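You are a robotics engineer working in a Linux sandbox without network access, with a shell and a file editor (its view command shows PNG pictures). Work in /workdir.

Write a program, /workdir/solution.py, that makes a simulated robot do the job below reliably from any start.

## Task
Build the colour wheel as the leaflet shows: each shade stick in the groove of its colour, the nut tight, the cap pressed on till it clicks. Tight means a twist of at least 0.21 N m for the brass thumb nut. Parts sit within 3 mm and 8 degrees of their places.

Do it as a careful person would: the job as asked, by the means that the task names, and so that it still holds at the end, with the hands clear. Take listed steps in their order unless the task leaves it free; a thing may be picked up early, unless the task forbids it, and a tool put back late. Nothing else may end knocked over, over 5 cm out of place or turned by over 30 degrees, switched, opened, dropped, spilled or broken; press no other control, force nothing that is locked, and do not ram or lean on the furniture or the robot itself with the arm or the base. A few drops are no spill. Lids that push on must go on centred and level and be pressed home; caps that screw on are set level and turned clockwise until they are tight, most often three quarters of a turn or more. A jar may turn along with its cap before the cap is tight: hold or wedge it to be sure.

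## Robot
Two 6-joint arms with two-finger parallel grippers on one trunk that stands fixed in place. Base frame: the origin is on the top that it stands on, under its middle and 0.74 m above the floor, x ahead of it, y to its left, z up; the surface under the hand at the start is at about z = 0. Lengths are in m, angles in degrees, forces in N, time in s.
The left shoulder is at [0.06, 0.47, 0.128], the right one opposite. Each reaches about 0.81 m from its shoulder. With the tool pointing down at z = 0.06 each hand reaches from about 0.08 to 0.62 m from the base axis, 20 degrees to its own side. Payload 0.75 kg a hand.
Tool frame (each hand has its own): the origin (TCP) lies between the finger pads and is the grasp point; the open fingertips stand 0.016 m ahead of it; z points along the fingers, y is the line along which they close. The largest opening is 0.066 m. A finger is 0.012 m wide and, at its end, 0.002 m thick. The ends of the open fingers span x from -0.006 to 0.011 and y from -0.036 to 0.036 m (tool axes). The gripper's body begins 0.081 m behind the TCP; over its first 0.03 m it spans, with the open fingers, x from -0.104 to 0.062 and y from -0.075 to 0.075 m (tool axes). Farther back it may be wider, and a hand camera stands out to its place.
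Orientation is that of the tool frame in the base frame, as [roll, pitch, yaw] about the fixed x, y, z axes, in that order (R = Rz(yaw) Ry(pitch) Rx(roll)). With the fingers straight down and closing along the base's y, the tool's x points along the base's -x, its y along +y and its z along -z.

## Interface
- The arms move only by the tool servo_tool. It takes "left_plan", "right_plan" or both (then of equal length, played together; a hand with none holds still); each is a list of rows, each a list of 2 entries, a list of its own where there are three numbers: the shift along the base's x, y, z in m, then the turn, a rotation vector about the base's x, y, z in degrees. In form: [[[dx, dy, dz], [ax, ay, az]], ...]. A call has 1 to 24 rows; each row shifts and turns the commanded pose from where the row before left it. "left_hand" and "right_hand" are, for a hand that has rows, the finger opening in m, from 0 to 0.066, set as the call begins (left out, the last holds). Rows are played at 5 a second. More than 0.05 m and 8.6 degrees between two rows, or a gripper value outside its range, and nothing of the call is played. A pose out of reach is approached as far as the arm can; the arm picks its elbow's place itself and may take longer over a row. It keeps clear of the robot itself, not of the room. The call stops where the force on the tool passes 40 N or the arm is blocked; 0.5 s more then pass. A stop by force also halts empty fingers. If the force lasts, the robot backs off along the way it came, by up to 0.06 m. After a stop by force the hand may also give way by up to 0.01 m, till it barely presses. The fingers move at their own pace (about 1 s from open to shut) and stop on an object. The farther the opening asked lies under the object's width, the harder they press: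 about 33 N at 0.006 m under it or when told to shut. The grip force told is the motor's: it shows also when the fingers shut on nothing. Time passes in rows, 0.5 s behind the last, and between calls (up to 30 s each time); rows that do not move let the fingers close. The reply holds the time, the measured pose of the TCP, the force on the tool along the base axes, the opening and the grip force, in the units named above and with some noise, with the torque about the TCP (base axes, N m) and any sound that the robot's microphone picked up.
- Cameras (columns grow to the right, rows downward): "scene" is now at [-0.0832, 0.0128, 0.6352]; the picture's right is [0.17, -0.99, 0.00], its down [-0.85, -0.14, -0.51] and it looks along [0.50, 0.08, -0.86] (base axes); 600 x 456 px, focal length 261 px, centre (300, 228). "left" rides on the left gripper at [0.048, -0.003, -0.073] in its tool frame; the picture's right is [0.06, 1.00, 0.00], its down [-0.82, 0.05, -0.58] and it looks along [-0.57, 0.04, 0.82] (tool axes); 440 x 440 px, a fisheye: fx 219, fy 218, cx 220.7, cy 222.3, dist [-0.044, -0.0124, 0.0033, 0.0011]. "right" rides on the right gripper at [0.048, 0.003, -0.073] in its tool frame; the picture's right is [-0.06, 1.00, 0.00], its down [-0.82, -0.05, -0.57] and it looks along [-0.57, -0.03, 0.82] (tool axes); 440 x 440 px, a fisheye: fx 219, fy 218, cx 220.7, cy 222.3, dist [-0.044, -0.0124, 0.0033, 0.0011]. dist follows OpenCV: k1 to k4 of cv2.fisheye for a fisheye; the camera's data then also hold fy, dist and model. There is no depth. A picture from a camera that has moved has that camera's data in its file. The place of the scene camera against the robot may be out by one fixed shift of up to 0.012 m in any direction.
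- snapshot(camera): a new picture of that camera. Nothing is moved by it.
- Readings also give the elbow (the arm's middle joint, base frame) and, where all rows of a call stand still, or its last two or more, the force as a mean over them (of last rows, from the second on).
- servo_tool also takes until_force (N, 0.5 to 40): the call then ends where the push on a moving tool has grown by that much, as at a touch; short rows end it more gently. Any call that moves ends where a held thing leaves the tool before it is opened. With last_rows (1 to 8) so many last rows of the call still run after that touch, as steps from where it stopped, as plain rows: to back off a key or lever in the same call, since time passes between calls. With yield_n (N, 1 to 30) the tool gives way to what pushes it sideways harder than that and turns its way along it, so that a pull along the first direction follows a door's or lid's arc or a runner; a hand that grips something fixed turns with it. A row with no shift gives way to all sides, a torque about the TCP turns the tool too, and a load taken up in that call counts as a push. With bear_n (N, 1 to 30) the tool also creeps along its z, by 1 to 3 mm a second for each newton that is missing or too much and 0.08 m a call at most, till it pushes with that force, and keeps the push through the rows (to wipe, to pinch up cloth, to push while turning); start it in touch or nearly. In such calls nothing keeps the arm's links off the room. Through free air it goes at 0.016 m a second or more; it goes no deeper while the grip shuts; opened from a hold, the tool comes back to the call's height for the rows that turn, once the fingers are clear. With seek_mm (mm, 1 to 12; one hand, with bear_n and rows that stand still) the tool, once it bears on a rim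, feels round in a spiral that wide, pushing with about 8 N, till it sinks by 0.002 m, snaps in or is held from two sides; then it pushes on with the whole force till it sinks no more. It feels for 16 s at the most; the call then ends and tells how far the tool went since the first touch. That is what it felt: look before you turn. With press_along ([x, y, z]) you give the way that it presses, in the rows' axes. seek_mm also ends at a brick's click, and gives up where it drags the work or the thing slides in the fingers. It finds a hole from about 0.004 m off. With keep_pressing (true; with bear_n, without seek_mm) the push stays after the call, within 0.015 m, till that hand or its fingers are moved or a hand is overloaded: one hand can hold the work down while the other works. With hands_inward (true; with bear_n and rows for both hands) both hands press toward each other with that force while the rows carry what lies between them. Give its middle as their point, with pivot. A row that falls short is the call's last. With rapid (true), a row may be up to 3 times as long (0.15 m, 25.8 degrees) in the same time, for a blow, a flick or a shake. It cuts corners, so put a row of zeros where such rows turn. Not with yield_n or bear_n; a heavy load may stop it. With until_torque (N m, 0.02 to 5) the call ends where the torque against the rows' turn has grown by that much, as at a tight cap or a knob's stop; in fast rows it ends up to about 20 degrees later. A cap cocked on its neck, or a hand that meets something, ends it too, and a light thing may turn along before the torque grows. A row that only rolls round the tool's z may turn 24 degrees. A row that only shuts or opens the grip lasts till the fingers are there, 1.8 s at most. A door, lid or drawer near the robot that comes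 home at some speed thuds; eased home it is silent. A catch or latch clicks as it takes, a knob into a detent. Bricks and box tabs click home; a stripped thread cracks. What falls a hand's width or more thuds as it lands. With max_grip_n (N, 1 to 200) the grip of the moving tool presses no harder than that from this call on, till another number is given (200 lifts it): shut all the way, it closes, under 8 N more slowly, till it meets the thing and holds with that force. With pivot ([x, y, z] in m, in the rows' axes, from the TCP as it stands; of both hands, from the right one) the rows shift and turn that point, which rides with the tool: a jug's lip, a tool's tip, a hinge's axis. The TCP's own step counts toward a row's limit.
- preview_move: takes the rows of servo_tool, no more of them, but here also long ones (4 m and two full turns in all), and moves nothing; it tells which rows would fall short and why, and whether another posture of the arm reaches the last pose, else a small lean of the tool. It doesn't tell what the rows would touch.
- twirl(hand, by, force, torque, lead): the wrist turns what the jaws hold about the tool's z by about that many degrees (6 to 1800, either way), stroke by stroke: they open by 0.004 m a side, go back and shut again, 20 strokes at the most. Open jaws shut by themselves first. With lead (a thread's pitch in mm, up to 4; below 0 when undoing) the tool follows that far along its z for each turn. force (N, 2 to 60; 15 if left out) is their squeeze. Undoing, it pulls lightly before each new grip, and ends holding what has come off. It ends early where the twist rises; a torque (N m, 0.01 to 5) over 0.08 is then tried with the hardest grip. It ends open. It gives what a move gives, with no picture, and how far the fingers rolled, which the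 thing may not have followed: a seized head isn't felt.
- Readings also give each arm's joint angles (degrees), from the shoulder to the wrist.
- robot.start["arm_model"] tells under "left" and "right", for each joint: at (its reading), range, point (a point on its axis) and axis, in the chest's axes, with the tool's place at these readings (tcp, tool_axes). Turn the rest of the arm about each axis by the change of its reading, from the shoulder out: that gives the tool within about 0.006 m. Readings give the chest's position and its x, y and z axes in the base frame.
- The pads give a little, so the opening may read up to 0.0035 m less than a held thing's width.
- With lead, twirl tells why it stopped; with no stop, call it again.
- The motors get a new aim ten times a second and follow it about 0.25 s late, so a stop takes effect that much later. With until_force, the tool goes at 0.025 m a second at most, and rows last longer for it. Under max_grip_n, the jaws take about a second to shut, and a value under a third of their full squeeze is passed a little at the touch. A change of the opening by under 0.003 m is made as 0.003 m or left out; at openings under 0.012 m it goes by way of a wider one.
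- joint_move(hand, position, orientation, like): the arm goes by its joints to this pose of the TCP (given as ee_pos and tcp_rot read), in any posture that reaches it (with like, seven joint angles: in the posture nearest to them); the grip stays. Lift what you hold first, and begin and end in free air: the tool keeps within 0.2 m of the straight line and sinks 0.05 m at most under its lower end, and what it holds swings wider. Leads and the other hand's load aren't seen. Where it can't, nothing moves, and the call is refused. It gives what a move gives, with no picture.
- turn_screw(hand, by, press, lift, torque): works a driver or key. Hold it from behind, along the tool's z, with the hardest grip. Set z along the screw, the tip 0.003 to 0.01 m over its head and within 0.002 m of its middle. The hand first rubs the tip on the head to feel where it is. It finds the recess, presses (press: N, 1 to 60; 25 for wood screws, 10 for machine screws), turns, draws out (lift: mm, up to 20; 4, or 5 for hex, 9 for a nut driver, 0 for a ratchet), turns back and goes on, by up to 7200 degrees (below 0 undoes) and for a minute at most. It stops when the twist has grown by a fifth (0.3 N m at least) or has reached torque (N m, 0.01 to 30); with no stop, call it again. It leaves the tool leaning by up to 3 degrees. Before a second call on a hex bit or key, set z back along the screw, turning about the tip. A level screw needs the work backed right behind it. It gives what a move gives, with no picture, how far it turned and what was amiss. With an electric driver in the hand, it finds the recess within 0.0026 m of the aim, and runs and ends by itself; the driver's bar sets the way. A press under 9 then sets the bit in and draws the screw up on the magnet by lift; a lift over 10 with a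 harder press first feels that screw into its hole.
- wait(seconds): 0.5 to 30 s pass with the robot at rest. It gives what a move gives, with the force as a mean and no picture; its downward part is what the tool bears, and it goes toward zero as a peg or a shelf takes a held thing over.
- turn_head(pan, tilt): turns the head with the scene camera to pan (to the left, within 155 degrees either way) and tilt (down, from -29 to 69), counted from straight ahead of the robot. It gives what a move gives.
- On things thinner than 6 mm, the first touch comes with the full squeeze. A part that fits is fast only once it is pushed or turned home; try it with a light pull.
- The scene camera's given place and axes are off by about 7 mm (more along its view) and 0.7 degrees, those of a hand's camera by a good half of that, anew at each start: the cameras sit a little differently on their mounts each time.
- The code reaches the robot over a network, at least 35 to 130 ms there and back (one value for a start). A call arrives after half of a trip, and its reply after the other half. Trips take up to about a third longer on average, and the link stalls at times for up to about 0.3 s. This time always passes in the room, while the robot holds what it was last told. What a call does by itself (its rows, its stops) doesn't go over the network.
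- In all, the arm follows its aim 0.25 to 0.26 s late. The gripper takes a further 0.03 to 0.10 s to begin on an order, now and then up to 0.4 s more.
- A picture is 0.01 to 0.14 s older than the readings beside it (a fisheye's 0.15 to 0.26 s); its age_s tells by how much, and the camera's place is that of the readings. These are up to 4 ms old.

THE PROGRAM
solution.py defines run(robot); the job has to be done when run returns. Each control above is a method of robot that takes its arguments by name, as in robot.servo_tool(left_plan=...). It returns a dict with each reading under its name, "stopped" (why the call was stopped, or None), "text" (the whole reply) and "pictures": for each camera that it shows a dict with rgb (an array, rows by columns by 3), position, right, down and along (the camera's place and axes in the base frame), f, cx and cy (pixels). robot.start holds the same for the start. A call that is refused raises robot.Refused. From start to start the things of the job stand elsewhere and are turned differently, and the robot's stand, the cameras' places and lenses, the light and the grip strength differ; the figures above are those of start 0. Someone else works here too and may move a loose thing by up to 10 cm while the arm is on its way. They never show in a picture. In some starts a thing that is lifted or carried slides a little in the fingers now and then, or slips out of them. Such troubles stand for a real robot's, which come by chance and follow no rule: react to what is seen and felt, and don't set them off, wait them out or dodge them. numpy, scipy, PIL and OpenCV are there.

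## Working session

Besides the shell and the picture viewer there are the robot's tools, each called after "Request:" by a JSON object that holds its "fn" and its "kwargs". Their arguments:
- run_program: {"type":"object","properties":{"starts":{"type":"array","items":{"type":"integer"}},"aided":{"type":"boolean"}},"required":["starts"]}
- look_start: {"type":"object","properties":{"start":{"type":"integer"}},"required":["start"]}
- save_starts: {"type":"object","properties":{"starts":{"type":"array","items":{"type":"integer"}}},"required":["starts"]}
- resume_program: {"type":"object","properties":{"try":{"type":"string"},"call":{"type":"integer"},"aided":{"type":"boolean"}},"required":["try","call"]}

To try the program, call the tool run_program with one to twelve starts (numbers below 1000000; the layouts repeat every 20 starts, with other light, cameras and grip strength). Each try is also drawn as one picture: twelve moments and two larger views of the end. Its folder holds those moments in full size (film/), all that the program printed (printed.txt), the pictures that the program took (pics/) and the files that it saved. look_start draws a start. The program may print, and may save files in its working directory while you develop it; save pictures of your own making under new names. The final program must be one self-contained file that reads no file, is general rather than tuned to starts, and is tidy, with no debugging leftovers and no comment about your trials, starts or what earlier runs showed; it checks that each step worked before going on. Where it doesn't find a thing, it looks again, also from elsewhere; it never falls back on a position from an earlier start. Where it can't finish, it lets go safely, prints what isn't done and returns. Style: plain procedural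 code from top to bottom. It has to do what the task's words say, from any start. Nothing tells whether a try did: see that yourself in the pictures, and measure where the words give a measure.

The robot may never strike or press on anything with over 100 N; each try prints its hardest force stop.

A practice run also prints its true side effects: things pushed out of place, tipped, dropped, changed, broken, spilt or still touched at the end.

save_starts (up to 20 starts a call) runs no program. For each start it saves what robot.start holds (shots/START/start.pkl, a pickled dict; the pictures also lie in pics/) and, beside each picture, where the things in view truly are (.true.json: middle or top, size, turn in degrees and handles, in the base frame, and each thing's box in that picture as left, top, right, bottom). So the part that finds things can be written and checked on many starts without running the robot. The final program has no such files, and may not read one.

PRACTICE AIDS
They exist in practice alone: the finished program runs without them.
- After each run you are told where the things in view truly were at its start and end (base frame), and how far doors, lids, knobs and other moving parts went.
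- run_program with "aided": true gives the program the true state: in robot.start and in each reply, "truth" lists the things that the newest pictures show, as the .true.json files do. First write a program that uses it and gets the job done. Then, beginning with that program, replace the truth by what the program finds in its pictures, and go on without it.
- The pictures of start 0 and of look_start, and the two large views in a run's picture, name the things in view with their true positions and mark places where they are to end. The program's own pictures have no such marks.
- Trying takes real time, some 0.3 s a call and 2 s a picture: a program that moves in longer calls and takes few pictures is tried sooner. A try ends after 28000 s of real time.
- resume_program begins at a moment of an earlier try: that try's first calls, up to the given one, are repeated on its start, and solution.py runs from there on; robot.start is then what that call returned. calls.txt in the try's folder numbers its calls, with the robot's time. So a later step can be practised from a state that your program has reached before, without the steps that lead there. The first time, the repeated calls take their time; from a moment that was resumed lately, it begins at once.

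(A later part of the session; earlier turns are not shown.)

```bash
cd /workdir; cat src/c_cam.py src/d_wheel.py src/e_stick.py
```

```text
# ---------------------------------------------------------------- cameras

def camera_pose(picture):
    axes = np.array([picture["right"], picture["down"], picture["along"]]).T
    return frame(Rotation.from_matrix(axes).as_matrix(), picture["position"])


def look(camera):
    """A new picture, with the camera's calibrated pose."""
    picture = dict(WORLD["robot"].snapshot(camera=camera)["pictures"][camera])
    picture.update(image=picture["rgb"].astype(np.float32), pose=camera_pose(picture))
    if camera in HANDS:
        picture.update(hand=camera, q=ARMS[camera]["q"], opening=float(reading(camera, "gripper_width")),
                       pose=hand_pose(camera) @ ARMS[camera]["mount"])
    return picture


def project(picture, points):
    """Pixels of points given in the camera's frame."""
    x, y, z = np.moveaxis(np.asarray(points, float), -1, 0)
    if "dist" in picture:
        radius = np.hypot(x, y) + 1e-12
        angle = np.arctan2(radius, z)
        scale = angle * np.polyval(np.r_[picture["dist"][::-1], 1], np.minimum(angle, 1.3) ** 2) / radius
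    else:
        scale = 1 / np.maximum(z, 1e-6)
    return np.stack([x * scale * picture["f"] + picture["cx"], y * scale * picture.get("fy", picture["f"]) + picture["cy"]], -1)


def pixels(picture, points):
    """Pixels of points given in the base frame."""
    return project(picture, apply(inverse(picture["pose"]), points))


def rays(picture, uv):
    """Lines of sight of pixels, in the camera's frame."""
    uv = np.asarray(uv, float)
    x, y = (uv[..., 0] - picture["cx"]) / picture["f"], (uv[..., 1] - picture["cy"]) / picture.get("fy", picture["f"])
    if "dist" not in picture:
        return unit(np.stack([x, y, np.ones_like(x)], -1))
    angle = radius = np.hypot(x, y) + 1e-12
    for _ in range(8):
        angle = radius / np.polyval(np.r_[picture["dist"][::-1], 1], np.minimum(angle, 1.3) ** 2)
    return np.stack([x / radius * np.sin(angle), y / radius * np.sin(angle), np.cos(angle)], -1)


def sample(image, uv):
    where = [uv[..., 1].ravel(), uv[..., 0].ravel()]
    layers = [map_coordinates(image[..., c], where, order=1, mode="nearest") for c in range(image.shape[2])]
    return np.stack(layers, -1).reshape(uv.shape[:-1] + (-1,))


def tint(rgb):
    """Two hue coordinates that shadows hardly change, and a weak measure of brightness."""
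    red, green, blue = np.moveaxis(np.asarray(rgb, np.float32), -1, 0)
    total = red + green + blue + 30
    return np.stack([(red - green) / total, (blue - 0.5 * (red + green)) / total, 0.08 * np.log(total)], -1)


def tone(rgb):
    """Colours on a scale where light and colour cast only add a constant, with hue counting for more than brightness."""
    logs = np.log(np.asarray(rgb, np.float32) + 20)
    return logs - 0.6 * logs.mean(-1, keepdims=True)


def plan_view(picture, plane, half_x, half_y, cell):
    """The picture laid flat on a plane (rows along its x), and the base-frame point of each cell."""
    grid = np.stack(np.meshgrid(np.arange(-half_x, half_x + cell / 2, cell), np.arange(-half_y, half_y + cell / 2, cell), 0.0,
                                indexing="ij"), -1)[:, :, 0]
    points = apply(plane, grid)
    uv = pixels(picture, points).astype(np.float32)
    return cv2.remap(picture["image"], uv[..., 0], uv[..., 1], cv2.INTER_LINEAR), points


def likeness(tints, uv, expected):
    """Correlation between the tints at sets of pixels and the expected ones."""
    rows, columns = tints.shape[:2]
    seen = tints[np.clip(np.rint(uv[..., 1]).astype(int), 0, rows - 1), np.clip(np.rint(uv[..., 0]).astype(int), 0, columns - 1)]
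    seen, expected = seen - seen.mean(-2, keepdims=True), expected - expected.mean(0)
    return (seen * expected).sum((-1, -2)) / np.sqrt((seen ** 2).sum((-1, -2)) * (expected ** 2).sum() + 1e-9)


def in_view(picture, uv):
    rows, columns = picture["image"].shape[:2]
    if "dist" in picture:
        return np.hypot(uv[..., 0] - picture["cx"], uv[..., 1] - picture["cy"]) < 0.48 * rows
    return (uv > 1).all(-1) & (uv[..., 0] < columns - 2) & (uv[..., 1] < rows - 2)


def rough_fit(picture, scale, pose, spots, colours, reach, spread):
    """Moves a pose (in the camera's frame), first by up to reach pixels, to where its spots show these colours."""
    image = cv2.GaussianBlur(scale(picture["image"]), (0, 0), 1.0)
    uv = project(picture, apply(pose, spots))
    keep = in_view(picture, uv)
    if keep.sum() < 25:
        return pose
    spots, expected, uv = spots[keep], scale(colours)[keep], uv[keep]
    steps = np.arange(-reach, reach + 1, 2.0)
    shifts = np.stack(np.meshgrid(steps, steps), -1).reshape(-1, 2)
    shift = shifts[likeness(image, uv + shifts[:, None], expected).argmax()]
    pose = nudge(np.r_[0, 0, 0, np.cross(rays(picture, uv.mean(0)), rays(picture, uv.mean(0) + shift))]) @ pose
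    dice = np.random.RandomState(0)
    for size in (1, 1, 0.7, 0.5, 0.35, 0.25):
        tries = dice.randn(300, 6) * spread * size
        moved = np.einsum("nij,pj->npi", Rotation.from_rotvec(tries[:, 3:]).as_matrix(), spots) + tries[:, None, :3]
        scores = likeness(image, project(picture, apply(pose, moved)), expected)
        pose = pose @ nudge(tries[np.argsort(-scores)[:6]].mean(0))
    return pose


def edge_normals(picture, pose, points, along, outward):
    """Pixels of model edge points and the outward normals of their edges in the picture."""
    uv = project(picture, apply(pose, points))
    tangent = project(picture, apply(pose, points + 1e-4 * along)) - uv
    normal = unit(np.c_[tangent[:, 1], -tangent[:, 0]])
    return uv, normal * np.sign((normal * (project(picture, apply(pose, points + 1e-4 * outward)) - uv)).sum(1))[:, None]


def sharpen_edges(picture, uv, normal, offset, width=2.0):
    """Moves each offset to where the colour is half way between the edge's two sides."""
    for _ in range(2):
        run = sample(picture["image"], uv[:, None] + (offset[:, None] + np.linspace(-width, width, 9))[..., None] * normal[:, None])
        step = run[:, 0] - run[:, -1]
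        share = ((run - run[:, -1:]) * step[:, None]).sum(2) / ((step ** 2).sum(1)[:, None] + 1e-6)
        offset = offset + np.clip((share[:, 1:-1].sum(1) + 0.5) * width / 4 - width, -1, 1)
    return uv + offset[:, None] * normal


def colour_edges(picture, uv, normal, inside, outside, reach):
    """Looks along each normal for the step from the inside colour to the outside one."""
    offsets = np.arange(-reach - 1.5, reach + 1.51, 0.5)
    run = tint(sample(picture["image"], uv[:, None] + offsets[None, :, None] * normal[:, None]))
    inside, outside, offsets = tint(inside)[:, None], tint(outside)[:, None], offsets[3:-3]
    misfit = np.linalg.norm(run[:, :-6] - run[:, 6:] - inside + outside, axis=2) / np.linalg.norm(inside - outside, axis=2)
    stray = np.linalg.norm((run[:, :-6] - inside)[..., :2], axis=2) + np.linalg.norm((run[:, 6:] - outside)[..., :2], axis=2)
    best = np.argmin(misfit + stray + 0.02 * np.abs(offsets), 1)
    each = np.arange(len(uv))
    return sharpen_edges(picture, uv, normal, offsets[best]), (misfit[each, best] < 0.65) & (stray[each, best] < 0.3)


def fit_edges(picture, pose, points, uv, normal, scale, prior, spread):
    """Robust fit of a pose (in the camera's frame) to edge points; returns it, the misses and the information."""
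    def misses(p):
        return ((project(picture, apply(p, points)) - uv) * normal).sum(1)

    stiffness = np.diag((0.5 / np.asarray(spread)) ** 2)
    for _ in range(4):
        miss = misses(pose)
        slope = np.array([(misses(pose @ nudge(1e-5 * e)) - miss) / 1e-5 for e in np.eye(6)]).T
        weight = 1 / (1 + (miss / scale) ** 2) ** 2
        information = slope.T @ (slope * weight[:, None])
        drift = gap(inverse(prior) @ pose, np.eye(4))
        pose = pose @ nudge(-np.linalg.solve(information + stiffness, slope.T @ (weight * miss) + stiffness @ drift))
    return pose, misses(pose), information / 0.5 ** 2


# ---------------------------------------------------------------- the wheel and the calibration

# The wheel's frame lies in the middle of its top, x along the red groove; the colours follow clockwise.
COLOURS = {
    "red": (200, 35, 35), "orange": (225, 105, 25), "yellow": (210, 200, 30), "green": (50, 175, 35),
    "teal": (35, 145, 130), "blue": (35, 85, 200), "purple": (125, 45, 180), "pink": (235, 100, 170),
    "brown": (105, 60, 38), "black": (38, 38, 38), "grey": (135, 138, 140), "white": (230, 228, 222)}
WOOD = (195, 172, 130)
MAT_TOP = 0.008
WHEEL_TOP = 0.048
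POST_HEIGHT, PIN_HEIGHT, PIN_CIRCLE = 0.088, 0.006, 0.0329
STEM_START, HEAD_START, HEAD_END, STEM_HALF, HEAD_HALF = 0.0378, 0.0696, 0.079, 0.00556, 0.0133


def groove_axes(colour):
    return turn_z(-list(COLOURS).index(colour) * 30 * DEG)


def wheel_patches():
    """Points on the wheel's top and their colours."""
    points, colours = [], []
    for colour, rgb in COLOURS.items():
        spots = [(0.0745, 0.0097), (0.0745, -0.0097), (0.063, 0)]
        spots += [(0.054, 0), (0.072, 0), (0.095, 0)] if colour in WORLD["built"] else [(0.042, 0), (0.052, 0), (0.074, 0)]
        points += [groove_axes(colour) @ [r, t, 0] for r, t in spots]
        points += [groove_axes(colour) @ level(15 * DEG) * r for r in (0.048, 0.058, 0.067, 0.076)]
        colours += [rgb] * len(spots) + [WOOD] * 4
    return np.array(points), np.array(colours, float)


def wheel_edges():
    """Points on the outlines of the T-shaped colour marks that no stick hides, their normals and colours."""
    points, normals, colours = [], [], []
    for colour, rgb in COLOURS.items():
        for side in (1, -1):
            edge = [(HEAD_START, side * t, -1, 0) for t in (0.0088, 0.011)]
            edge += [(r, side * HEAD_HALF, 0, side) for r in (0.072, 0.0743, 0.0766)]
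            edge += [(HEAD_END, side * t, 1, 0) for t in (0.0088, 0.011)]
            if colour not in WORLD["built"]:
                edge += [(r, side * STEM_HALF, 0, side) for r in (0.04, 0.0425, 0.045, 0.047, 0.0665)]
                edge += [(STEM_START, side * t, -1, 0) for t in (0.001, 0.003)]
                edge += [(HEAD_END, side * t, 1, 0) for t in (0.002, 0.0055)]
            points += [groove_axes(colour) @ [e[0], e[1], 0] for e in edge]
            normals += [groove_axes(colour) @ [e[2], e[3], 0] for e in edge]
            colours += [rgb] * len(edge)
    return np.array(points), np.array(normals), np.array(colours, float)


def spot_wheel(picture):
    """Searches the whole table for the wheel; returns its rough pose and how well it matches."""
    cell = 0.0025
    flat, points = plan_view(picture, frame(None, [0.3, 0, WHEEL_TOP]), 0.36, 0.45, cell)
    flat = cv2.GaussianBlur(tint(flat), (0, 0), 0.8)
    spots, colours = wheel_patches()
    vivid = cv2.boxFilter(np.linalg.norm(flat[..., :2] - cv2.blur(flat[..., :2], (9, 9)), axis=2), -1, (61, 61))
    centres = np.argwhere(vivid > 0.35 * vivid.max())
    centres = centres[(centres % 2 == 0).all(1)]
    best = (-1, None)
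    for yaw in np.arange(0, 360, 6) * DEG:
        offsets = (spots[::2] @ turn_z(yaw).T)[:, 1::-1] / cell
        scores = likeness(flat, centres[:, None, ::-1] + offsets, tint(colours[::2]))
        if scores.max() > best[0]:
            best = (scores.max(), frame(turn_z(yaw), points[tuple(centres[scores.argmax()])]))
    return best[1], best[0]


def measure_wheel(picture, reach=0, spread=(0.01, 0.05)):
    """Fits the colour marks; returns the wheel's pose in the camera's frame, its information and the edges' count."""
    pose = inverse(picture["pose"]) @ WORLD["wheel"]
    if reach:
        pose = rough_fit(picture, tint, pose, *wheel_patches(), reach, [0.003, 0.003, 0.006, 0.03, 0.03, 0.04])
    prior = pose
    points, outward, colours = wheel_edges()
    for search, scale in ((4, 3), (3, 1.5), (2, 0.8), (1.5, 0.6)):
        uv, normal = edge_normals(picture, pose, points, np.cross(UP, outward), outward)
        uv, good = colour_edges(picture, uv, normal, colours, np.tile(WOOD, (len(uv), 1)), search)
        good &= in_view(picture, uv)
        pose, miss, information = fit_edges(picture, pose, points[good], uv[good], normal[good], scale, prior, np.repeat(spread, 3))
    return pose, information, int((np.abs(miss) < 0.7).sum())


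def calibrate():
    """Finds the joint offsets, camera mounts and wheel pose that explain all views of the wheel."""
    views = WORLD["views"]
    wheel = WORLD["wheel"]

    def unpack(x):
        return ({h: x[6 + 12 * i:12 + 12 * i] for i, h in enumerate(HANDS)},
                {h: ARMS[h]["told_mount"] @ nudge(x[12 + 12 * i:18 + 12 * i]) for i, h in enumerate(HANDS)}, wheel @ nudge(x[:6]))

    def misses(x):
        offsets, mounts, pose = unpack(x)
        out = [x[[0, 1, 5]] / [0.03, 0.03, 0.1], [(pose[2, 3] - WHEEL_TOP) / 0.002], pose[:2, 2] / 0.04]
        out += [x[6 + 12 * i:18 + 12 * i] / ([0.02, 0.01, 0.01, 0.06, 0.04, 0.06] + [0.004] * 3 + [0.006] * 3) for i in range(2)]
        for hand, q, seen, weights in views:
            expected = inverse(forward(hand, q + offsets[hand])[0] @ mounts[hand]) @ pose
            out.append(weights @ gap(inverse(seen) @ expected, np.eye(4)))
        return np.concatenate(out)

    start = np.concatenate([np.zeros(6)] + [np.r_[ARMS[h]["offsets"], gap(inverse(ARMS[h]["told_mount"]) @ ARMS[h]["mount"], np.eye(4))]
                                            for h in HANDS])
    fit = least_squares(misses, start, loss="soft_l1", f_scale=3.0, x_scale=0.01, max_nfev=12)
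    offsets, mounts, WORLD["wheel"] = unpack(fit.x)
    for hand in HANDS:
        ARMS[hand].update(offsets=offsets[hand], mount=mounts[hand])
    return fit


def add_view(hand):
    """Looks at the wheel for the calibration; tells whether it was seen well."""
    picture = look(hand)
    pose, information, count = measure_wheel(picture, 36 if sum(v[0] == hand for v in WORLD["views"]) < 3 else 12)
    if count < 110:
        return False
    spread = np.linalg.inv(information) + np.diag([0.0002 ** 2] * 3 + [0.001 ** 2] * 3)
    WORLD["views"].append((hand, picture["q"], pose, np.linalg.cholesky(np.linalg.inv(spread)).T))
    return True


# ---------------------------------------------------------------- seeing sticks

# A stick's frame lies in the middle of its hole on the labelled face, x towards the nail.
STICK_THICK, STICK_HALF, LABEL_HALF, HOLE = 0.0015, 0.00568, 0.0039, 0.00257
STICK_BACK, LABEL_START, LABEL_END, BODY_END, NAIL_END = -0.007, 0.0173, 0.0434, 0.049, 0.073


def stick_edges(labelled):
    """Points on the outlines of a stick's white body and their normals, which lead off the white."""
    edge = []
    for side in (1, -1):
        edge += [(x, side * STICK_HALF, 0, side) for x in np.arange(0, 0.047, 0.003)]
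        for x, y, _ in map(level, side * np.arange(10, 180, 22.5) * DEG):
            edge += [(HOLE * x, HOLE * y, -x, -y)]
            edge += [(STICK_BACK + STICK_HALF * (1 + x), STICK_HALF * y, x, y)] if x < 0 else []
        if labelled:
            edge += [(x, side * LABEL_HALF, 0, -side) for x in np.arange(0.0195, 0.042, 0.003)]
            edge += [(x, side * y, way, 0) for x, way in ((LABEL_START, 1), (LABEL_END, -1)) for y in (0.0005, 0.0015, 0.0025)]
    edge = np.array(edge)
    return np.c_[edge[:, :2], np.zeros(len(edge))], np.c_[edge[:, 2:], np.zeros(len(edge))]


def fading_edges(picture, uv, normal, reach):
    """Looks along each normal for the step from white to anything else."""
    offsets = np.arange(-reach - 1, reach + 1.01, 0.5)
    run = np.log(sample(picture["image"], uv[:, None] + offsets[None, :, None] * normal[:, None]).min(2) + 15)
    drop = run[:, :-4] - run[:, 4:]
    best = np.argmax(np.minimum(drop, 0.25 + 0.2 * drop) * np.exp(-0.25 * (offsets[2:-2] / reach) ** 2), 1)
    return sharpen_edges(picture, uv, normal, offsets[2:-2][best], 1.6), drop[np.arange(len(uv)), best] > 0.07


def fit_stick(picture, colour, pose, spread, prior=None):
    """Fits a stick's outlines; returns its pose and the share of the outlines that was found."""
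    camera = picture["pose"]
    pose, prior = inverse(camera) @ pose, inverse(camera) @ (pose if prior is None else prior)
    points, outward = stick_edges(colour != "white")
    for search, scale in ((3, 2), (2, 1.2), (1.5, 0.6), (1.5, 0.4)):
        uv, normal = edge_normals(picture, pose, points, np.cross(UP, outward), outward)
        uv, good = fading_edges(picture, uv, normal, search)
        good &= in_view(picture, uv)
        pose, miss, _ = fit_edges(picture, pose, points[good], uv[good], normal[good], scale, prior, spread)
    return camera @ pose, (np.abs(miss) < 0.7).sum() / len(points)


def stick_paint(colour, x, y):
    """The colours at points in the plane of a stick; a middling grey stands for what lies under it."""
    body = (np.abs(y) < STICK_HALF) & (x > STICK_BACK) & (x < BODY_END) & (np.hypot(x, y) > HOLE)
    label = (np.abs(y) < LABEL_HALF) & (x > LABEL_START) & (x < LABEL_END)
    nail = (np.abs(y) < 0.0062) & (x >= BODY_END) & (x < NAIL_END)
    paint, white = np.array(COLOURS[colour]), np.array(COLOURS["white"])
    return np.select([nail[..., None], label[..., None], body[..., None]], [paint, 0.8 * paint + 0.2 * white, white], (140, 137, 130))


def shows_colour(picture, pose, colour):
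    """Whether a stick has this colour rather than another: by the hue of its nail and the brightness of its label."""
    body, label, nail = (np.median(sample(picture["image"], pixels(picture, apply(pose, [[x, y, 0] for x in np.arange(start, end, 0.002)
                                                                                     for y in (-0.002, 0, 0.002)]))), 0) + 1
                         for start, end in ((0.006, 0.015), (0.02, 0.033), (0.052, 0.068)))
    seen = tint(nail / body * COLOURS["white"] * label.sum() / nail.sum())
    misfits = {other: np.linalg.norm((seen - tint(rgb)) * [1, 1, 2]) for other, rgb in COLOURS.items()}
    return misfits[colour] < min(misfits.values()) + 0.02


def see_stick(picture, colour, pose, reach):
    """Finds a stick within reach pixels of where it is expected; returns its pose, or None."""
    middle = frame(None, [0.025, 0, 0])
    x, y = (grid.ravel() for grid in np.meshgrid(np.arange(-0.0105, 0.068, 0.0033), [-0.008, -0.0048, -0.002, 0, 0.002, 0.0048, 0.008]))
    x, y = x[(x < BODY_END) | (np.abs(y) < 0.003)], y[(x < BODY_END) | (np.abs(y) < 0.003)]
    spread = np.array([0.003, 0.003, 0.004, 0.04, 0.06, 0.05])
    fits = [fit_stick(picture, colour, pose, spread)]
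    if fits[0][1] < 0.85:
        for loose in (0.7, 1.6):
            guess = rough_fit(picture, tone, inverse(picture["pose"]) @ pose @ middle, np.c_[x - 0.025, y, 0 * x],
                              stick_paint(colour, x, y), reach, spread * loose)
            guess = picture["pose"] @ guess @ inverse(middle)
            fits.append(fit_stick(picture, colour, guess, spread, frame(pose[:3, :3], guess[:3, 3])))
    pose, share = max(fits, key=lambda fit: fit[1])
    return pose if share > 0.6 else None
```

```bash
cd /workdir; cat src/f_round.py src/g_way.py
```

```text
# ---------------------------------------------------------------- seeing round parts

# Radius and height of the rims of each round part, from its foot up; its frame lies in the middle of its foot.
SHAPES = {
    "cover": ((0.044, 0), (0.044, 0.006), (0.014, 0.006), (0.014, 0.022)),
    "sleeve": ((0.011, 0), (0.011, 0.036)),
    "washer": ((0.011, 0), (0.011, 0.002)),
    "nut": ((0.015, 0.004), (0.015, 0.015)),
    "cap": ((0.00865, 0), (0.00865, 0.011), (0.0075, 0.0153), (0.0045, 0.0184), (0.001, 0.0195))}
BORES = {"cover": 0.0044, "sleeve": 0.0044, "washer": 0.0043, "nut": 0.0041}
PAINTS = {"cover": (40, 40, 42), "sleeve": (190, 50, 105), "washer": (120, 118, 112), "nut": (150, 115, 35), "cap": (190, 50, 105)}


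def height_of(name):
    return SHAPES[name][-1][1]


def round_edges(name, eye):
    """Points on the outline and the creases of a round part as seen from a point of its frame, and the edges' directions."""
    rims = np.array(SHAPES[name])
    profile = np.vstack([[0, rims[0, 1]], rims, [0, rims[-1, 1]]])
    normals = unit(np.diff(profile, axis=0)[:, ::-1] * [1, -1])
    far, side = np.hypot(*eye[:2]), bearing(eye)
    points, along = [], []
    for k, (radius, height) in enumerate(list(rims) + ([(BORES[name], rims[-1, 1])] if name in BORES else [])):
        for angle in side + (np.arange(0, 1, 1 / int(12 + 1100 * radius)) + 0.01) * 2 * np.pi:
            sight = [far * np.cos(angle - side) - radius, eye[2] - height]
            faces = unit(normals[[k, k + 1] if k < len(rims) else [-1, -1]]) @ unit(sight) > 0.05
            sharp = k == len(rims) or normals[k] @ normals[k + 1] < 0.5
            if faces.sum() == 1 or (sharp and faces.all()):
                points.append(radius * level(angle) + UP * height)
                along.append(level(angle + np.pi / 2))
    for low, high, (outward, upward) in zip(rims, rims[1:], normals[1:]):
        cosine = (low[0] * outward - upward * (eye[2] - low[1])) / (far * outward + 1e-9)
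        count = int(np.linalg.norm(high - low) * far / np.linalg.norm(eye) / 0.0015)
        for angle in side + np.arccos(cosine) * np.array([1, -1]) if abs(cosine) < 1 else ():
            for radius, height in low + (high - low) * (np.arange(count)[:, None] + 0.5) / count:
                points.append(radius * level(angle) + UP * height)
                along.append(unit((high - low)[0] * level(angle) + UP * (high - low)[1]))
    return np.array(points), np.array(along)


def behind_fingers(picture, points):
    """Which points, given in the camera's frame, a finger hides."""
    mount = ARMS[picture["hand"]]["mount"]
    eye, sight = mount[:3, 3], points @ mount[:3, :3].T
    share = np.minimum((0.017 - eye[2]) / np.maximum(sight[:, 2], 1e-6), (eye[0] + 0.012) / np.maximum(-sight[:, 0], 1e-6))
    last = eye + np.minimum(share, 1)[:, None] * sight
    return (last[:, 0] < 0.014) & (np.abs(last[:, 1]) > picture["opening"] / 2 + 0.001)


def seen_edges(picture, name, pose):
    """The visible edge points of a round part at a pose in the camera's frame, their pixels and normals."""
    points, along = round_edges(name, inverse(pose)[:3, 3])
    uv = project(picture, apply(pose, points))
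    tangent = unit(project(picture, apply(pose, points + 1e-4 * along)) - uv)
    keep = in_view(picture, uv) & ~behind_fingers(picture, apply(pose, points))
    return points[keep], uv[keep], tangent[keep] @ [[0, -1], [1, 0]]


def edge_strength(picture, uv, normal):
    """How sharply the colour changes across these pixels along the normals, rather than along the edge."""
    if "slopes" not in picture:
        logs = np.log(cv2.GaussianBlur(picture["image"], (0, 0), 0.8) + 25)
        logs = 1.5 * logs - 0.5 * logs.mean(2, keepdims=True)
        dx, dy = cv2.Sobel(logs, -1, 1, 0) / 8, cv2.Sobel(logs, -1, 0, 1) / 8
        picture["slopes"] = np.dstack([(dx * dx).mean(2), (dx * dy).mean(2), (dy * dy).mean(2)])
    xx, xy, yy = np.moveaxis(sample(picture["slopes"], uv), -1, 0)
    across = xx * normal[..., 0] ** 2 + 2 * xy * normal[..., 0] * normal[..., 1] + yy * normal[..., 1] ** 2
    return np.sqrt(np.maximum(across, 0)) - np.sqrt(np.maximum(xx + yy - across, 0))


def fit_round(picture, name, pose, prior, spread):
    """Fits a round part's edges, in the camera's frame; returns its pose and the share of the edges that was found."""
    share = 0
    for reach, scale in ((3, 2), (2.5, 1.5), (2, 1), (1.5, 0.7), (1.5, 0.5)):
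        points, uv, normal = seen_edges(picture, name, pose)
        if len(points) < 15:
            return pose, 0
        offsets = np.arange(-reach, reach + 0.01, 0.25)
        strength = edge_strength(picture, uv[:, None] + offsets[:, None] * normal[:, None], normal[:, None])
        best = np.argmax(strength * np.exp(-0.3 * (offsets / reach) ** 2), 1)
        good = (strength[np.arange(len(uv)), best] > 0.008) & (best > 0) & (best < len(offsets) - 1)
        uv = sharpen_edges(picture, uv, normal, offsets[best], 1.6)
        pose, miss, _ = fit_edges(picture, pose, points[good], uv[good], normal[good], scale, prior, spread)
        share = (np.abs(miss) < 0.7).sum() / len(points)
    return pose, share


def see_round(picture, name, pose, reach, depth=0.002, tilt=0.01):
    """Finds a round part within reach pixels of where it is expected; returns its pose and how well it fits."""
    camera = picture["pose"]
    prior = inverse(camera) @ pose
    _, uv, normal = seen_edges(picture, name, prior)
    if len(uv) < 15:
        return pose, 0
    steps = np.arange(-reach, reach + 0.1, 1.0)
    shifts = np.stack(np.meshgrid(steps, steps), -1)
    scores = np.tanh(edge_strength(picture, uv + shifts[:, :, None], normal) / 0.025).mean(2)
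    fits = []
    for cell in peaks(scores, 3, 3):
        sight = rays(picture, uv.mean(0) + np.array([[0, 0], shifts[cell]])) @ camera[:3, :3].T
        drop = apply(pose, UP * height_of(name) / 2)[2] - camera[2, 3]
        guess = inverse(camera) @ shifted(pose, drop * (sight[1] / sight[1, 2] - sight[0] / sight[0, 2]))
        fits.append(fit_round(picture, name, guess, guess, [0.004, 0.004, depth, tilt, tilt, 0.001]))
    found, share = max(fits, key=lambda fit: fit[1])
    return camera @ found, share


def shows_paint(picture, pose, name):
    """Whether a round part has about the hue that it should."""
    spots = ring(SHAPES[name][-1][0] * 0.7, height_of(name), 12) * [1, 1, 1 if pose[2, 2] > 0.9 else 0.5]
    seen = np.median(tint(sample(picture["image"], pixels(picture, apply(pose, spots)))), 0)
    return np.linalg.norm(seen - tint(PAINTS[name])) < 0.2


def see_round_anyhow(picture, name, pose):
    """Finds a round part that may stand, lean or lie about where it is expected; returns its pose and how well it fits."""
    centre, middle = apply(pose, UP * height_of(name) / 2), frame(None, -UP * height_of(name) / 2)
    best = see_round(picture, name, frame(None, pose[:3, 3]), 36)
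    if name != "washer" and best[1] < 0.9:
        for tilt in (15,) if name == "cover" else (55, 90):
            for heading in np.arange(0, 360, 30) * DEG:
                axes = turn_z(heading) @ rotation([0, tilt * DEG, 0])
                guess = frame(axes, centre) @ middle
                guess = shifted(guess, UP * (pose[2, 3] - apply(guess, outline(name))[:, 2].min()))
                found, share = see_round(picture, name, guess, 24, 0.004, 0.15)
                best = max(best, (found, share - 0.1), key=lambda fit: fit[1])
    return best


# ---------------------------------------------------------------- keeping clear

PARTS = list(COLOURS) + list(SHAPES)
MAT_HALF = np.array([0.14, 0.3])
PARK = {"left": frame(tool_axes(0), [0.24, 0.34, 0.23]), "right": frame(tool_axes(0), [0.24, -0.34, 0.23])}


def title(name):
    return name + " stick" * (name in COLOURS)


def seat(name):
    """Where a part belongs, in the wheel's frame."""
    if name in COLOURS:
        return frame(groove_axes(name)) @ frame(None, [PIN_CIRCLE, 0, STICK_THICK])
    if name == "cap":
        return frame(None, UP * (POST_HEIGHT - 0.01))
    below = list(SHAPES)[:list(SHAPES).index(name)]
    return frame(None, UP * (STICK_THICK + sum(map(height_of, below))))


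def floor_at(point):
    """The height of the mat or the table under a point."""
    return MAT_TOP if np.all(np.abs(apply(inverse(WORLD["mat"]), point)[:2]) < MAT_HALF) else 0.0


def outline(name):
    """Points on a part's surface, in its own frame."""
    if name in COLOURS:
        return np.array([[x, y, 0] for x in np.linspace(STICK_BACK, NAIL_END - 0.003, 11) for y in (-0.006, 0.006)] + [[NAIL_END, 0, 0]])
    rims = np.array(SHAPES[name])
    return np.vstack([ring(r, z, 6 + int(r * 600)) for r, z in np.vstack([rims, (rims[1:] + rims[:-1]) / 2])])


def obstacles(but=None, coming=()):
    """Points on everything that a hand must not touch: wheel, parts in place or coming, loose parts, racks, trunk and leaflet."""
    wheel = [ring(r, 0.003, int(r * 560)) for r in np.arange(0.082, 0.02, -0.012)] + [ring(0.065, -0.03, 30)]
    wheel += [ring(0.0035, z, 4) for z in np.arange(POST_HEIGHT, 0, -0.008)]
    wheel += [apply(seat(name), outline(name)) for name in WORLD["built"] + list(coming) if name != but]
    trunk = [ring(0.045 if z < 0.1 else 0.034, z, 24) for z in np.arange(0.01, 0.35, 0.012)]
    leaflet = [[MAT_HALF[0] + 0.027 + 0.45 * z, y, z] for z in np.arange(0, 0.29, 0.018) for y in np.arange(-0.27, 0.28, 0.018)]
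    parts = [apply(pose, outline(name)) for name, pose in WORLD["places"].items() if name != but]
    return np.vstack([apply(WORLD["wheel"], np.vstack(wheel)), apply(WORLD["mat"], leaflet)] + trunk + parts + WORLD["rails"])


def hand_boxes(opening):
    """Boxes round the gripper's body, its two cameras and its fingers, in the tool frame."""
    boxes = [[[-0.039, -0.076, -0.22], [0.032, 0.076, -0.078]], [[0.03, -0.011, -0.096], [0.062, 0.011, -0.074]],
             [[-0.12, -0.025, -0.145], [-0.06, 0.025, -0.095]]]
    lengths = (0, 0.009, 0.02, 0.032, 0.044, 0.06, 0.094)
    for near, far in zip(lengths, lengths[1:]):
        back, front, thick = max(-0.003 - 0.35 * far, -0.028), min(0.008 + 0.27 * far, 0.032), 0.002 + 0.23 * far if far <= 0.06 else 0.04
        boxes += [[[back, inner, 0.016 - far], [front, inner + thick, 0.016 - near]] for inner in (opening / 2, -opening / 2 - thick)]
    return np.array(boxes)


def clearance(pose, boxes, points):
    """Least distance from the boxes of a hand at this pose to the points."""
    local = apply(inverse(pose), points)
    local = local[np.all((local > boxes[:, 0].min(0) - 0.03) & (local < boxes[:, 1].max(0) + 0.03), 1)][:, None]
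    outside = np.maximum(np.maximum(boxes[:, 0] - local, local - boxes[:, 1]), 0)
    return np.sqrt((outside ** 2).sum(2).min(initial=0.03 ** 2))


def raised(hand, pose, height):
    """The pose lifted to a height, and drawn away from the trunk and towards the shoulder as far as need be."""
    lifted = shifted(pose, UP * max(0, height - pose[2, 3]))
    camera = apply(lifted, [-0.09, 0, -0.12]) * [1, 1, 0]
    if height > pose[2, 3]:
        lifted = shifted(lifted, unit(camera) * np.clip(0.1 - np.linalg.norm(camera), 0, 0.02))
    inward = unit((ARMS[hand]["shoulder"] - pose[:3, 3]) * [1, 1, 0])
    for pull in np.arange(0, 0.09, 0.005):
        if posture(hand, shifted(lifted, pull * inward)) is not None:
            return shifted(lifted, pull * inward)
    return pose


def route(hand, goal, opening):
    """The legs of the lowest clear way to a pose: up, across and down."""
    arm, start, points = ARMS[hand], hand_pose(hand), obstacles()
    boxes = hand_boxes(opening)
    load = outline(arm["load"]) if arm["load"] else np.zeros((1, 3))

    def room(pose):
        return min(clearance(pose, boxes, points), clearance(pose @ arm["held"], np.array([[load.min(0), load.max(0)]]), points) if arm["load"] else 1)

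    def margin(q):
        pose = forward(hand, q + arm["offsets"])[0]
        return (room(pose) + 0.001) / min([0.018] + [0.001 + spare + 0.15 * np.linalg.norm(pose[:3, 3] - end) for end, spare in ends])

    ends = [(pose[:3, 3], 0.8 * room(pose)) for pose in (start, goal)]
    near = np.linalg.norm(gap(goal, start) * np.repeat([1, 0.1], 3)) < 0.05
    best = (0.45, None)
    for height in (0.0,) * int(near) + (0.075, 0.105, 0.14, 0.175, 0.21, 0.24):
        up = line(hand, arm["q"], raised(hand, start, height)) if height > start[2, 3] + 0.003 else []
        for bow in (0, 0.05, -0.05, 0.11, -0.11) if height and not near else (0,):
            across = line(hand, (up or [arm["q"]])[-1], raised(hand, goal, height), bow=bow)
            down = line(hand, across[-1], goal, 0.02) if height > goal[2, 3] else []
            path = np.array([arm["q"]] + up + across + down)
            least = min(map(margin, np.vstack([path[1:], (path[1:] + path[:-1]) / 2])))
            if least >= 1:
                return up, across, down
            best = max(best, (least, (up, across, down)), key=lambda way: way[0])
    if best[1] is None:
        raise Trouble("the %s hand finds no clear way" % hand)
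    return best[1]


def park(hand):
    if np.linalg.norm(gap(PARK[hand], hand_pose(hand)) * np.repeat([1, 0.1], 3)) > 0.02:
        travel(hand, PARK[hand])


def travel(hand, goal, opening=None):
    """Takes the hand and its load to a pose; the other hand makes room first."""
    if goal is not PARK[hand]:
        park(HANDS[1 - HANDS.index(hand)])
    legs = [leg for leg in route(hand, goal, max(opening or 0, reading(hand, "gripper_width"))) if leg]
    for leg in legs:
        follow(hand, leg, opening=opening if leg is legs[0] else None, rest=2 * (leg is legs[-1]))
```

```bash
cd /workdir; cat src/h_plan.py src/i_find.py
```

```text
# ---------------------------------------------------------------- choosing grips

WIDTHS = {"cover": 0.028, "sleeve": 0.022, "washer": 0.022, "nut": 0.03, "cap": 0.0173, **{colour: 0.0124 for colour in COLOURS}}
OPENINGS = {name: width + (0.011 if name == "washer" else 0.015) for name, width in WIDTHS.items()}
# Where a round part is gripped: the height on its axis, and how far the fingertips reach past that point.
GRIP_POINTS = {"cover": (0.016, 0.007), "sleeve": (0.018, 0.008), "washer": (0.001, 0.004), "nut": (0.0095, 0.007), "cap": (0.007, 0.0048)}
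TIP = np.array([0.003, 0, 0.016])
NAIL = np.array([0.062, 0, 0])


def strain(hand, pose, name, points, rise=0.02):
    """How awkward a pose is for the hand, by reach and by room; infinite where it will not do."""
    postures = [posture(hand, shifted(pose, UP * z), 2 * DEG) for z in (rise, 0)]
    if postures[0] is None or postures[1] is None:
        return np.inf
    boxes = hand_boxes(OPENINGS[name])
    room, above = (clearance(shifted(pose, UP * z), boxes, points) for z in (0, 0.015))
    lowest = pose[2, 3] + (boxes[:3] * pose[2, :3]).min(1).sum(1).min()
    if room < 0.002 or lowest < MAT_TOP + 0.006:
        return np.inf
    return max(0, 42 - postures[0][2] / DEG) / 6 + max(0, 0.005 - room) * 400 + max(0, 0.012 - above) * 300


def round_grip(name, heading, lean):
    """The tool's pose in the frame of a round part."""
    height, reach = GRIP_POINTS[name]
    axes = tool_axes(heading, lean)
    return frame(axes, UP * height - axes @ [0.002, 0, TIP[2] - reach])


def grips(name, pose):
    """Ways to take a part that lies at this pose: their cost and the tool's pose in the part's frame."""
    floor = floor_at(pose[:3, 3])
    if name in COLOURS:
        flat = pose[2, 3] < floor + 0.006
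        for cost, lean in ((0, 0), (2, 6)) if flat else ((0, 7), (1, 12), (2, 0)):
            axes = tool_axes(0, lean * DEG)
            yield cost, frame(axes, NAIL - UP * (0.002 if flat else 0.0065) - axes @ TIP)
        return
    upright = pose[2, 2] > np.cos(12 * DEG)
    headings = np.arange(0, 360, 15) * DEG if upright else bearing(pose[2]) + np.array([0, np.pi])
    for lean in (0, 10, -10, 20, -20, 30) if upright else range(-80, 81, 5):
        for heading in headings:
            grip = round_grip(name, heading, lean * DEG)
            slant = np.arccos(-(pose @ grip)[2, 2]) / DEG
            lowest = apply(pose @ grip, TIP + [[0.005, 0, 0], [-0.005, 0, 0]])[:, 2].min()
            across = abs((pose @ grip)[:3, 1] @ WORLD["mat"][:3, 0]) if name == "washer" and pose[2, 3] > floor + 0.004 else 0
            if slant < 56 and across < 0.55:
                yield (lean / 20) ** 2 + (slant / 30) ** 2 + 3 * across, shifted(grip, pose[2, :3] * max(0, floor - 0.0005 - lowest))


def holds(name, grip):
    """Ways to hold a part over its place: their cost and its pose in the wheel's frame as it goes over the pin or post."""
    if name in COLOURS:
        return [((pitch - 2) / 4 + (roll / 5) ** 2, seat(name) @ frame(rotation([0, -pitch * DEG, 0]) @ rotation([roll * DEG, 0, 0])))
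                for pitch in (2, 7) for roll in (0, 5, -5, 10, -10, 14, -14)]
    return [(0, frame(turn_z(turn * DEG), UP * (POST_HEIGHT - 0.006))) for turn in range(0, 360, 30)]


def placing(hand, name, grip, points):
    """The easiest way to hold a part over its place with this grip: cost and pose in the wheel's frame."""
    ways = [(np.inf, None)]
    for cost, hold in holds(name, grip):
        goal = WORLD["wheel"] @ hold @ grip
        cost += strain(hand, goal, name, points)
        if name in SHAPES and cost < np.inf:
            cost += 0.2 * abs(posture(hand, goal)[5]) + strain(hand, shifted(goal, UP * (seat(name)[2, 3] - hold[2, 3] + 0.004)), name, points)
        ways.append((cost, hold))
    return min(ways, key=lambda way: way[0])


def takings(name, pose, points):
    """For each hand and lean the easiest way to take a part: cost, hand and grip, the best first."""
    best = {}
    for hand in HANDS:
        for cost, grip in grips(name, pose):
            cost += strain(hand, pose @ grip, name, points)
            if cost < np.inf:
                cost += 0.2 * abs(posture(hand, pose @ grip)[5]) * (name in SHAPES)
                key = (hand, round(grip[2, 0], 2))
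                best[key] = min(best.get(key, (np.inf,)), (cost, hand, grip), key=lambda way: way[0])
    return sorted(best.values(), key=lambda way: way[0])


def plan(name, pose, coming=()):
    """The easiest way for one hand to bring a part to its place: whole cost, cost of placing it, hand and grip."""
    points, best = obstacles(name, coming), (np.inf, np.inf, None, None)
    for cost, hand, grip in takings(name, pose, points):
        if cost < best[0]:
            more = placing(hand, name, grip, points)[0]
            best = min(best, (cost + more, more, hand, grip), key=lambda way: way[0])
    return best


def free_spots(name):
    """Poses on the mat or the table, clear of everything, where a part could be set down; those between the arms first."""
    points = obstacles(name)
    tree, spots = cKDTree(points[points[:, 2] < 0.08, :2]), []
    offset = frame(None, UP * STICK_THICK - NAIL) if name in COLOURS else np.eye(4)
    for x in np.arange(0.1, 0.42, 0.015):
        for y in np.arange(-0.18, 0.181, 0.02):
            for heading in np.arange(0, 360, 30 if name in COLOURS else 360) * DEG:
                pose = frame(turn_z(heading), [x, y, 0]) @ offset
                body = apply(pose, outline(name))
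                floors = {floor_at(corner + spare) for corner in body[::len(body) // 3] for spare in ring(0.022, 0, 4)}
                room = tree.query(body[:, :2])[0].min()
                if len(floors) == 1 and room > 0.018:
                    spots.append((np.hypot(x - 0.16, y) - 3 * min(room, 0.04), shifted(pose, UP * floors.pop())))
    return [spot for _, spot in sorted(spots, key=lambda entry: entry[0])]


def nearer_hand(name):
    place = apply(WORLD["wheel"] @ seat(name), NAIL * (name in COLOURS))
    return min(HANDS, key=lambda hand: np.linalg.norm(place - ARMS[hand]["shoulder"]))


def plan_relay(hand, name, grip):
    """A pose to set a part down at with this grip, from where the hand nearer to its place can take it."""
    points, taker = obstacles(name), nearer_hand(name)
    for spot in free_spots(name):
        for turn in (0,) if name in COLOURS else np.arange(0, 360, 45) * DEG:
            spot = spot @ frame(turn_z(turn))
            at = shifted(spot @ grip, UP * 0.006)
            if clearance(at, hand_boxes(0.05), points) > 0.015 and strain(hand, at, name, points, 0.06) < 1:
                if any(cost + strain(taker, spot @ other, name, points, 0.06) < 1 for cost, other in grips(name, spot) if cost < 1):
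                    return spot
                break
    raise Trouble("there is no room to set the %s down" % title(name))


# ---------------------------------------------------------------- finding things on the table

TABLE = np.array([0.28, 0.0, 0.0])
TABLE_HALF = (0.3, 0.48)
RACK_TOP = 0.02


def spot_mat(picture):
    """The pose of the grey mat's middle."""
    cell = 0.003
    flat, points = plan_view(picture, frame(None, TABLE + UP * 0.004), 0.4, 0.54, cell)
    grey = tint(flat)[..., 1]
    grey = np.clip(grey, *np.percentile(grey, [35, 80]))
    x, y = np.meshgrid(np.arange(-66, 67) * cell, np.arange(-114, 115) * cell, indexing="ij")
    best = (-np.inf, None)
    for yaw in np.arange(-12, 12.1, 1.0) * DEG:
        depth = np.minimum(MAT_HALF[0] - np.abs(x * np.cos(yaw) + y * np.sin(yaw)), MAT_HALF[1] - np.abs(y * np.cos(yaw) - x * np.sin(yaw)))
        border = np.clip(depth / cell, -1, 1) * (np.abs(depth) < 0.016)
        scores = cv2.filter2D(grey - grey.mean(), -1, (border - border.mean()).astype(np.float32))
        if scores.max() > best[0]:
            best = (scores.max(), frame(turn_z(yaw), points.reshape(-1, 3)[scores.argmax()] * [1, 1, 0]))
    return best[1]


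def unexplained(picture, points):
    """Which points are in view and neither hidden by the wheel nor taken up by the robot, the leaflet or the basket."""
    eye, wheel = picture["pose"][:3, 3], WORLD["wheel"][:3, 3]
    sight = eye + (points - eye) * ((eye[2] - wheel[2]) / (eye[2] - points[..., 2:]))
    covered = (np.linalg.norm(sight - wheel, axis=-1) < 0.085) & (points[..., 2] < wheel[2] - 0.01)
    local = apply(inverse(WORLD["mat"]), points)
    beyond = (local[..., 0] > MAT_HALF[0] + 0.035) | ((local[..., 0] > 0.05) & (local[..., 1] < -MAT_HALF[1] - 0.04))
    for foot, radius in [(ARMS[hand]["shoulder"], 0.15) for hand in HANDS] + [(np.zeros(3), 0.05)]:
        covered |= np.linalg.norm((points - foot)[..., :2], axis=-1) < radius
    return in_view(picture, pixels(picture, points)) & ~covered & ~beyond


def peaks(scores, count, apart):
    """Indices of the highest scores that lie some cells apart."""
    scores, found = scores.copy(), []
    for _ in range(count):
        row, column = np.unravel_index(scores.argmax(), scores.shape)
        found.append((row, column))
        scores[max(0, row - apart):row + apart + 1, max(0, column - apart):column + apart + 1] = -1
    return found


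def spot_sticks(picture, colours, height, headings):
    """For each colour the likeliest poses of a stick at this height, with their scores."""
    cell, half = 0.002, 24
    flat, points = plan_view(picture, frame(None, TABLE + UP * height), *TABLE_HALF, cell)
    flat, allowed = tone(flat), unexplained(picture, points)
    fine = np.arange(-2 * half - 0.5, 2 * half + 1) * cell / 2
    x, y = np.meshgrid(fine, fine, indexing="ij")
    scores = np.empty((len(colours), len(headings)) + flat.shape[:2], np.float32)
    for k, heading in enumerate(headings):
        along, across = x * np.cos(heading) + y * np.sin(heading), y * np.cos(heading) - x * np.sin(heading)
        window = ((np.abs(along) < 0.046) & (np.abs(across) < 0.013))[::2, ::2].astype(np.float32)
        window /= window.sum()
        variance = (cv2.filter2D(flat ** 2, -1, window) - cv2.filter2D(flat, -1, window) ** 2).sum(2)
        for c, colour in enumerate(colours):
            paint = cv2.resize(stick_paint(colour, along + 0.033, across).astype(np.float32), window.shape, interpolation=cv2.INTER_AREA)
            paint = tone(cv2.GaussianBlur(paint, (0, 0), 1.0))
            paint -= np.tensordot(window, paint, 2)
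            power = (window[..., None] * paint ** 2).sum()
            product = sum(cv2.filter2D(flat[..., i], -1, window * paint[..., i]) for i in range(3))
            scores[c, k] = product / np.sqrt(power * (np.maximum(variance, 0) + 0.15 * power)) * allowed
    return {colour: [(scores[c, :, i, j].max(), frame(turn_z(headings[scores[c, :, i, j].argmax()]), points[i, j]) @ frame(None, [-0.033, 0, 0]))
                     for i, j in peaks(scores[c].max(0), 6, 10)] for c, colour in enumerate(colours)}


def ring_mean(image, inner, outer, cell):
    """The mean of a plan view over a ring round each cell."""
    steps = np.arange(-int(outer / cell) - 1, int(outer / cell) + 2) * cell
    radius = np.hypot(*np.meshgrid(steps, steps))
    weights = np.clip((outer - radius) / cell + 0.5, 0, 1) * np.clip((radius - inner) / cell + 0.5 + (inner == 0), 0, 1)
    return cv2.filter2D(image, -1, (weights / weights.sum()).astype(np.float32))


def spot_round(picture, name):
    """The likeliest places of a round part, with their scores, leaving out the places of the other parts."""
    cell = 0.0015
    height = {"cover": 0.006, "sleeve": 0.025, "washer": 0.008, "nut": 0.013, "cap": 0.011}[name]
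    flat, points = plan_view(picture, frame(None, TABLE + UP * (height + 0.005)), *TABLE_HALF, cell)
    allowed = unexplained(picture, points)
    on_mat = np.all(np.abs(apply(inverse(WORLD["mat"]), points)[..., :2]) < MAT_HALF - 0.02, 2)
    if (allowed & on_mat).any():
        flat = flat * (np.array([140, 144, 150], np.float32) / np.median(flat[allowed & on_mat] + 1, 0))
    hue, light = tint(flat), np.log(flat.sum(2) + 40)
    if name == "cover":
        dark = np.clip((np.median(light) - light - 0.4) / 0.5, 0, 1) * (np.linalg.norm(hue[..., :2], axis=2) < 0.17)
        scores = ring_mean(dark, 0, 0.04, cell) - 1.5 * ring_mean(dark, 0.049, 0.058, cell)
    elif name == "nut":
        yellow = np.clip(-hue[..., 1] - 1.5 * np.maximum(0, np.abs(hue[..., 0] - 0.09) - 0.07), 0, 0.4)
        face = ring_mean(light, 0.007, 0.012, cell)
        glint = np.clip(face - ring_mean(light, 0.019, 0.025, cell) - 0.1, 0, 0.3) * (face - ring_mean(light, 0, 0.003, cell) > 0.15)
        scores = 6 * (ring_mean(yellow, 0.005, 0.013, cell) - ring_mean(yellow, 0.019, 0.025, cell)) + 5 * glint
        scores += 1.5 * np.minimum(face - ring_mean(light, 0, 0.003, cell), 0.4)
        scores *= np.clip(ring_mean(yellow, 0.005, 0.013, cell) / 0.08, 0, 1)
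    elif name == "washer":
        inside, outside = ring_mean(light, 0.005, 0.01, cell), ring_mean(light, 0.014, 0.019, cell)
        rough = np.sqrt(np.maximum(ring_mean(light ** 2, 0.005, 0.01, cell) - inside ** 2, 0))
        rough += np.sqrt(np.maximum(ring_mean(light ** 2, 0.014, 0.019, cell) - outside ** 2, 0))
        scores = np.abs(inside - outside) / (rough + 0.1) * np.clip(2 - 20 * np.linalg.norm(ring_mean(hue, 0.005, 0.01, cell)[..., :2], axis=2), 0, 1)
    else:
        pink = np.clip((hue[..., 0] - 0.1) / 0.15, 0, 1) * np.clip((0.5 * hue[..., 0] + hue[..., 1] + 0.03) / 0.08, 0, 1) * (hue[..., 1] < 0.15)
        pink = pink.astype(np.float32)
        scores = ring_mean(pink, 0, 0.016, cell) if name == "sleeve" else ring_mean(pink, 0, 0.007, cell) - 2 * ring_mean(pink, 0.015, 0.021, cell)
    others = [apply(pose, outline(other)) for other, pose in WORLD["places"].items() if other != name] + [np.zeros((1, 3))]
    free = cKDTree(np.vstack(others)[:, :2]).query(points[..., :2], distance_upper_bound=0.02)[0] > 0.011
    scores = scores * (free & allowed) * (np.where(on_mat, 1, 0.4) if name == "washer" else 1)
    return [(scores[cell], frame(None, np.r_[points[cell][:2], floor_at(points[cell])])) for cell in peaks(scores, 4, 15)]
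```

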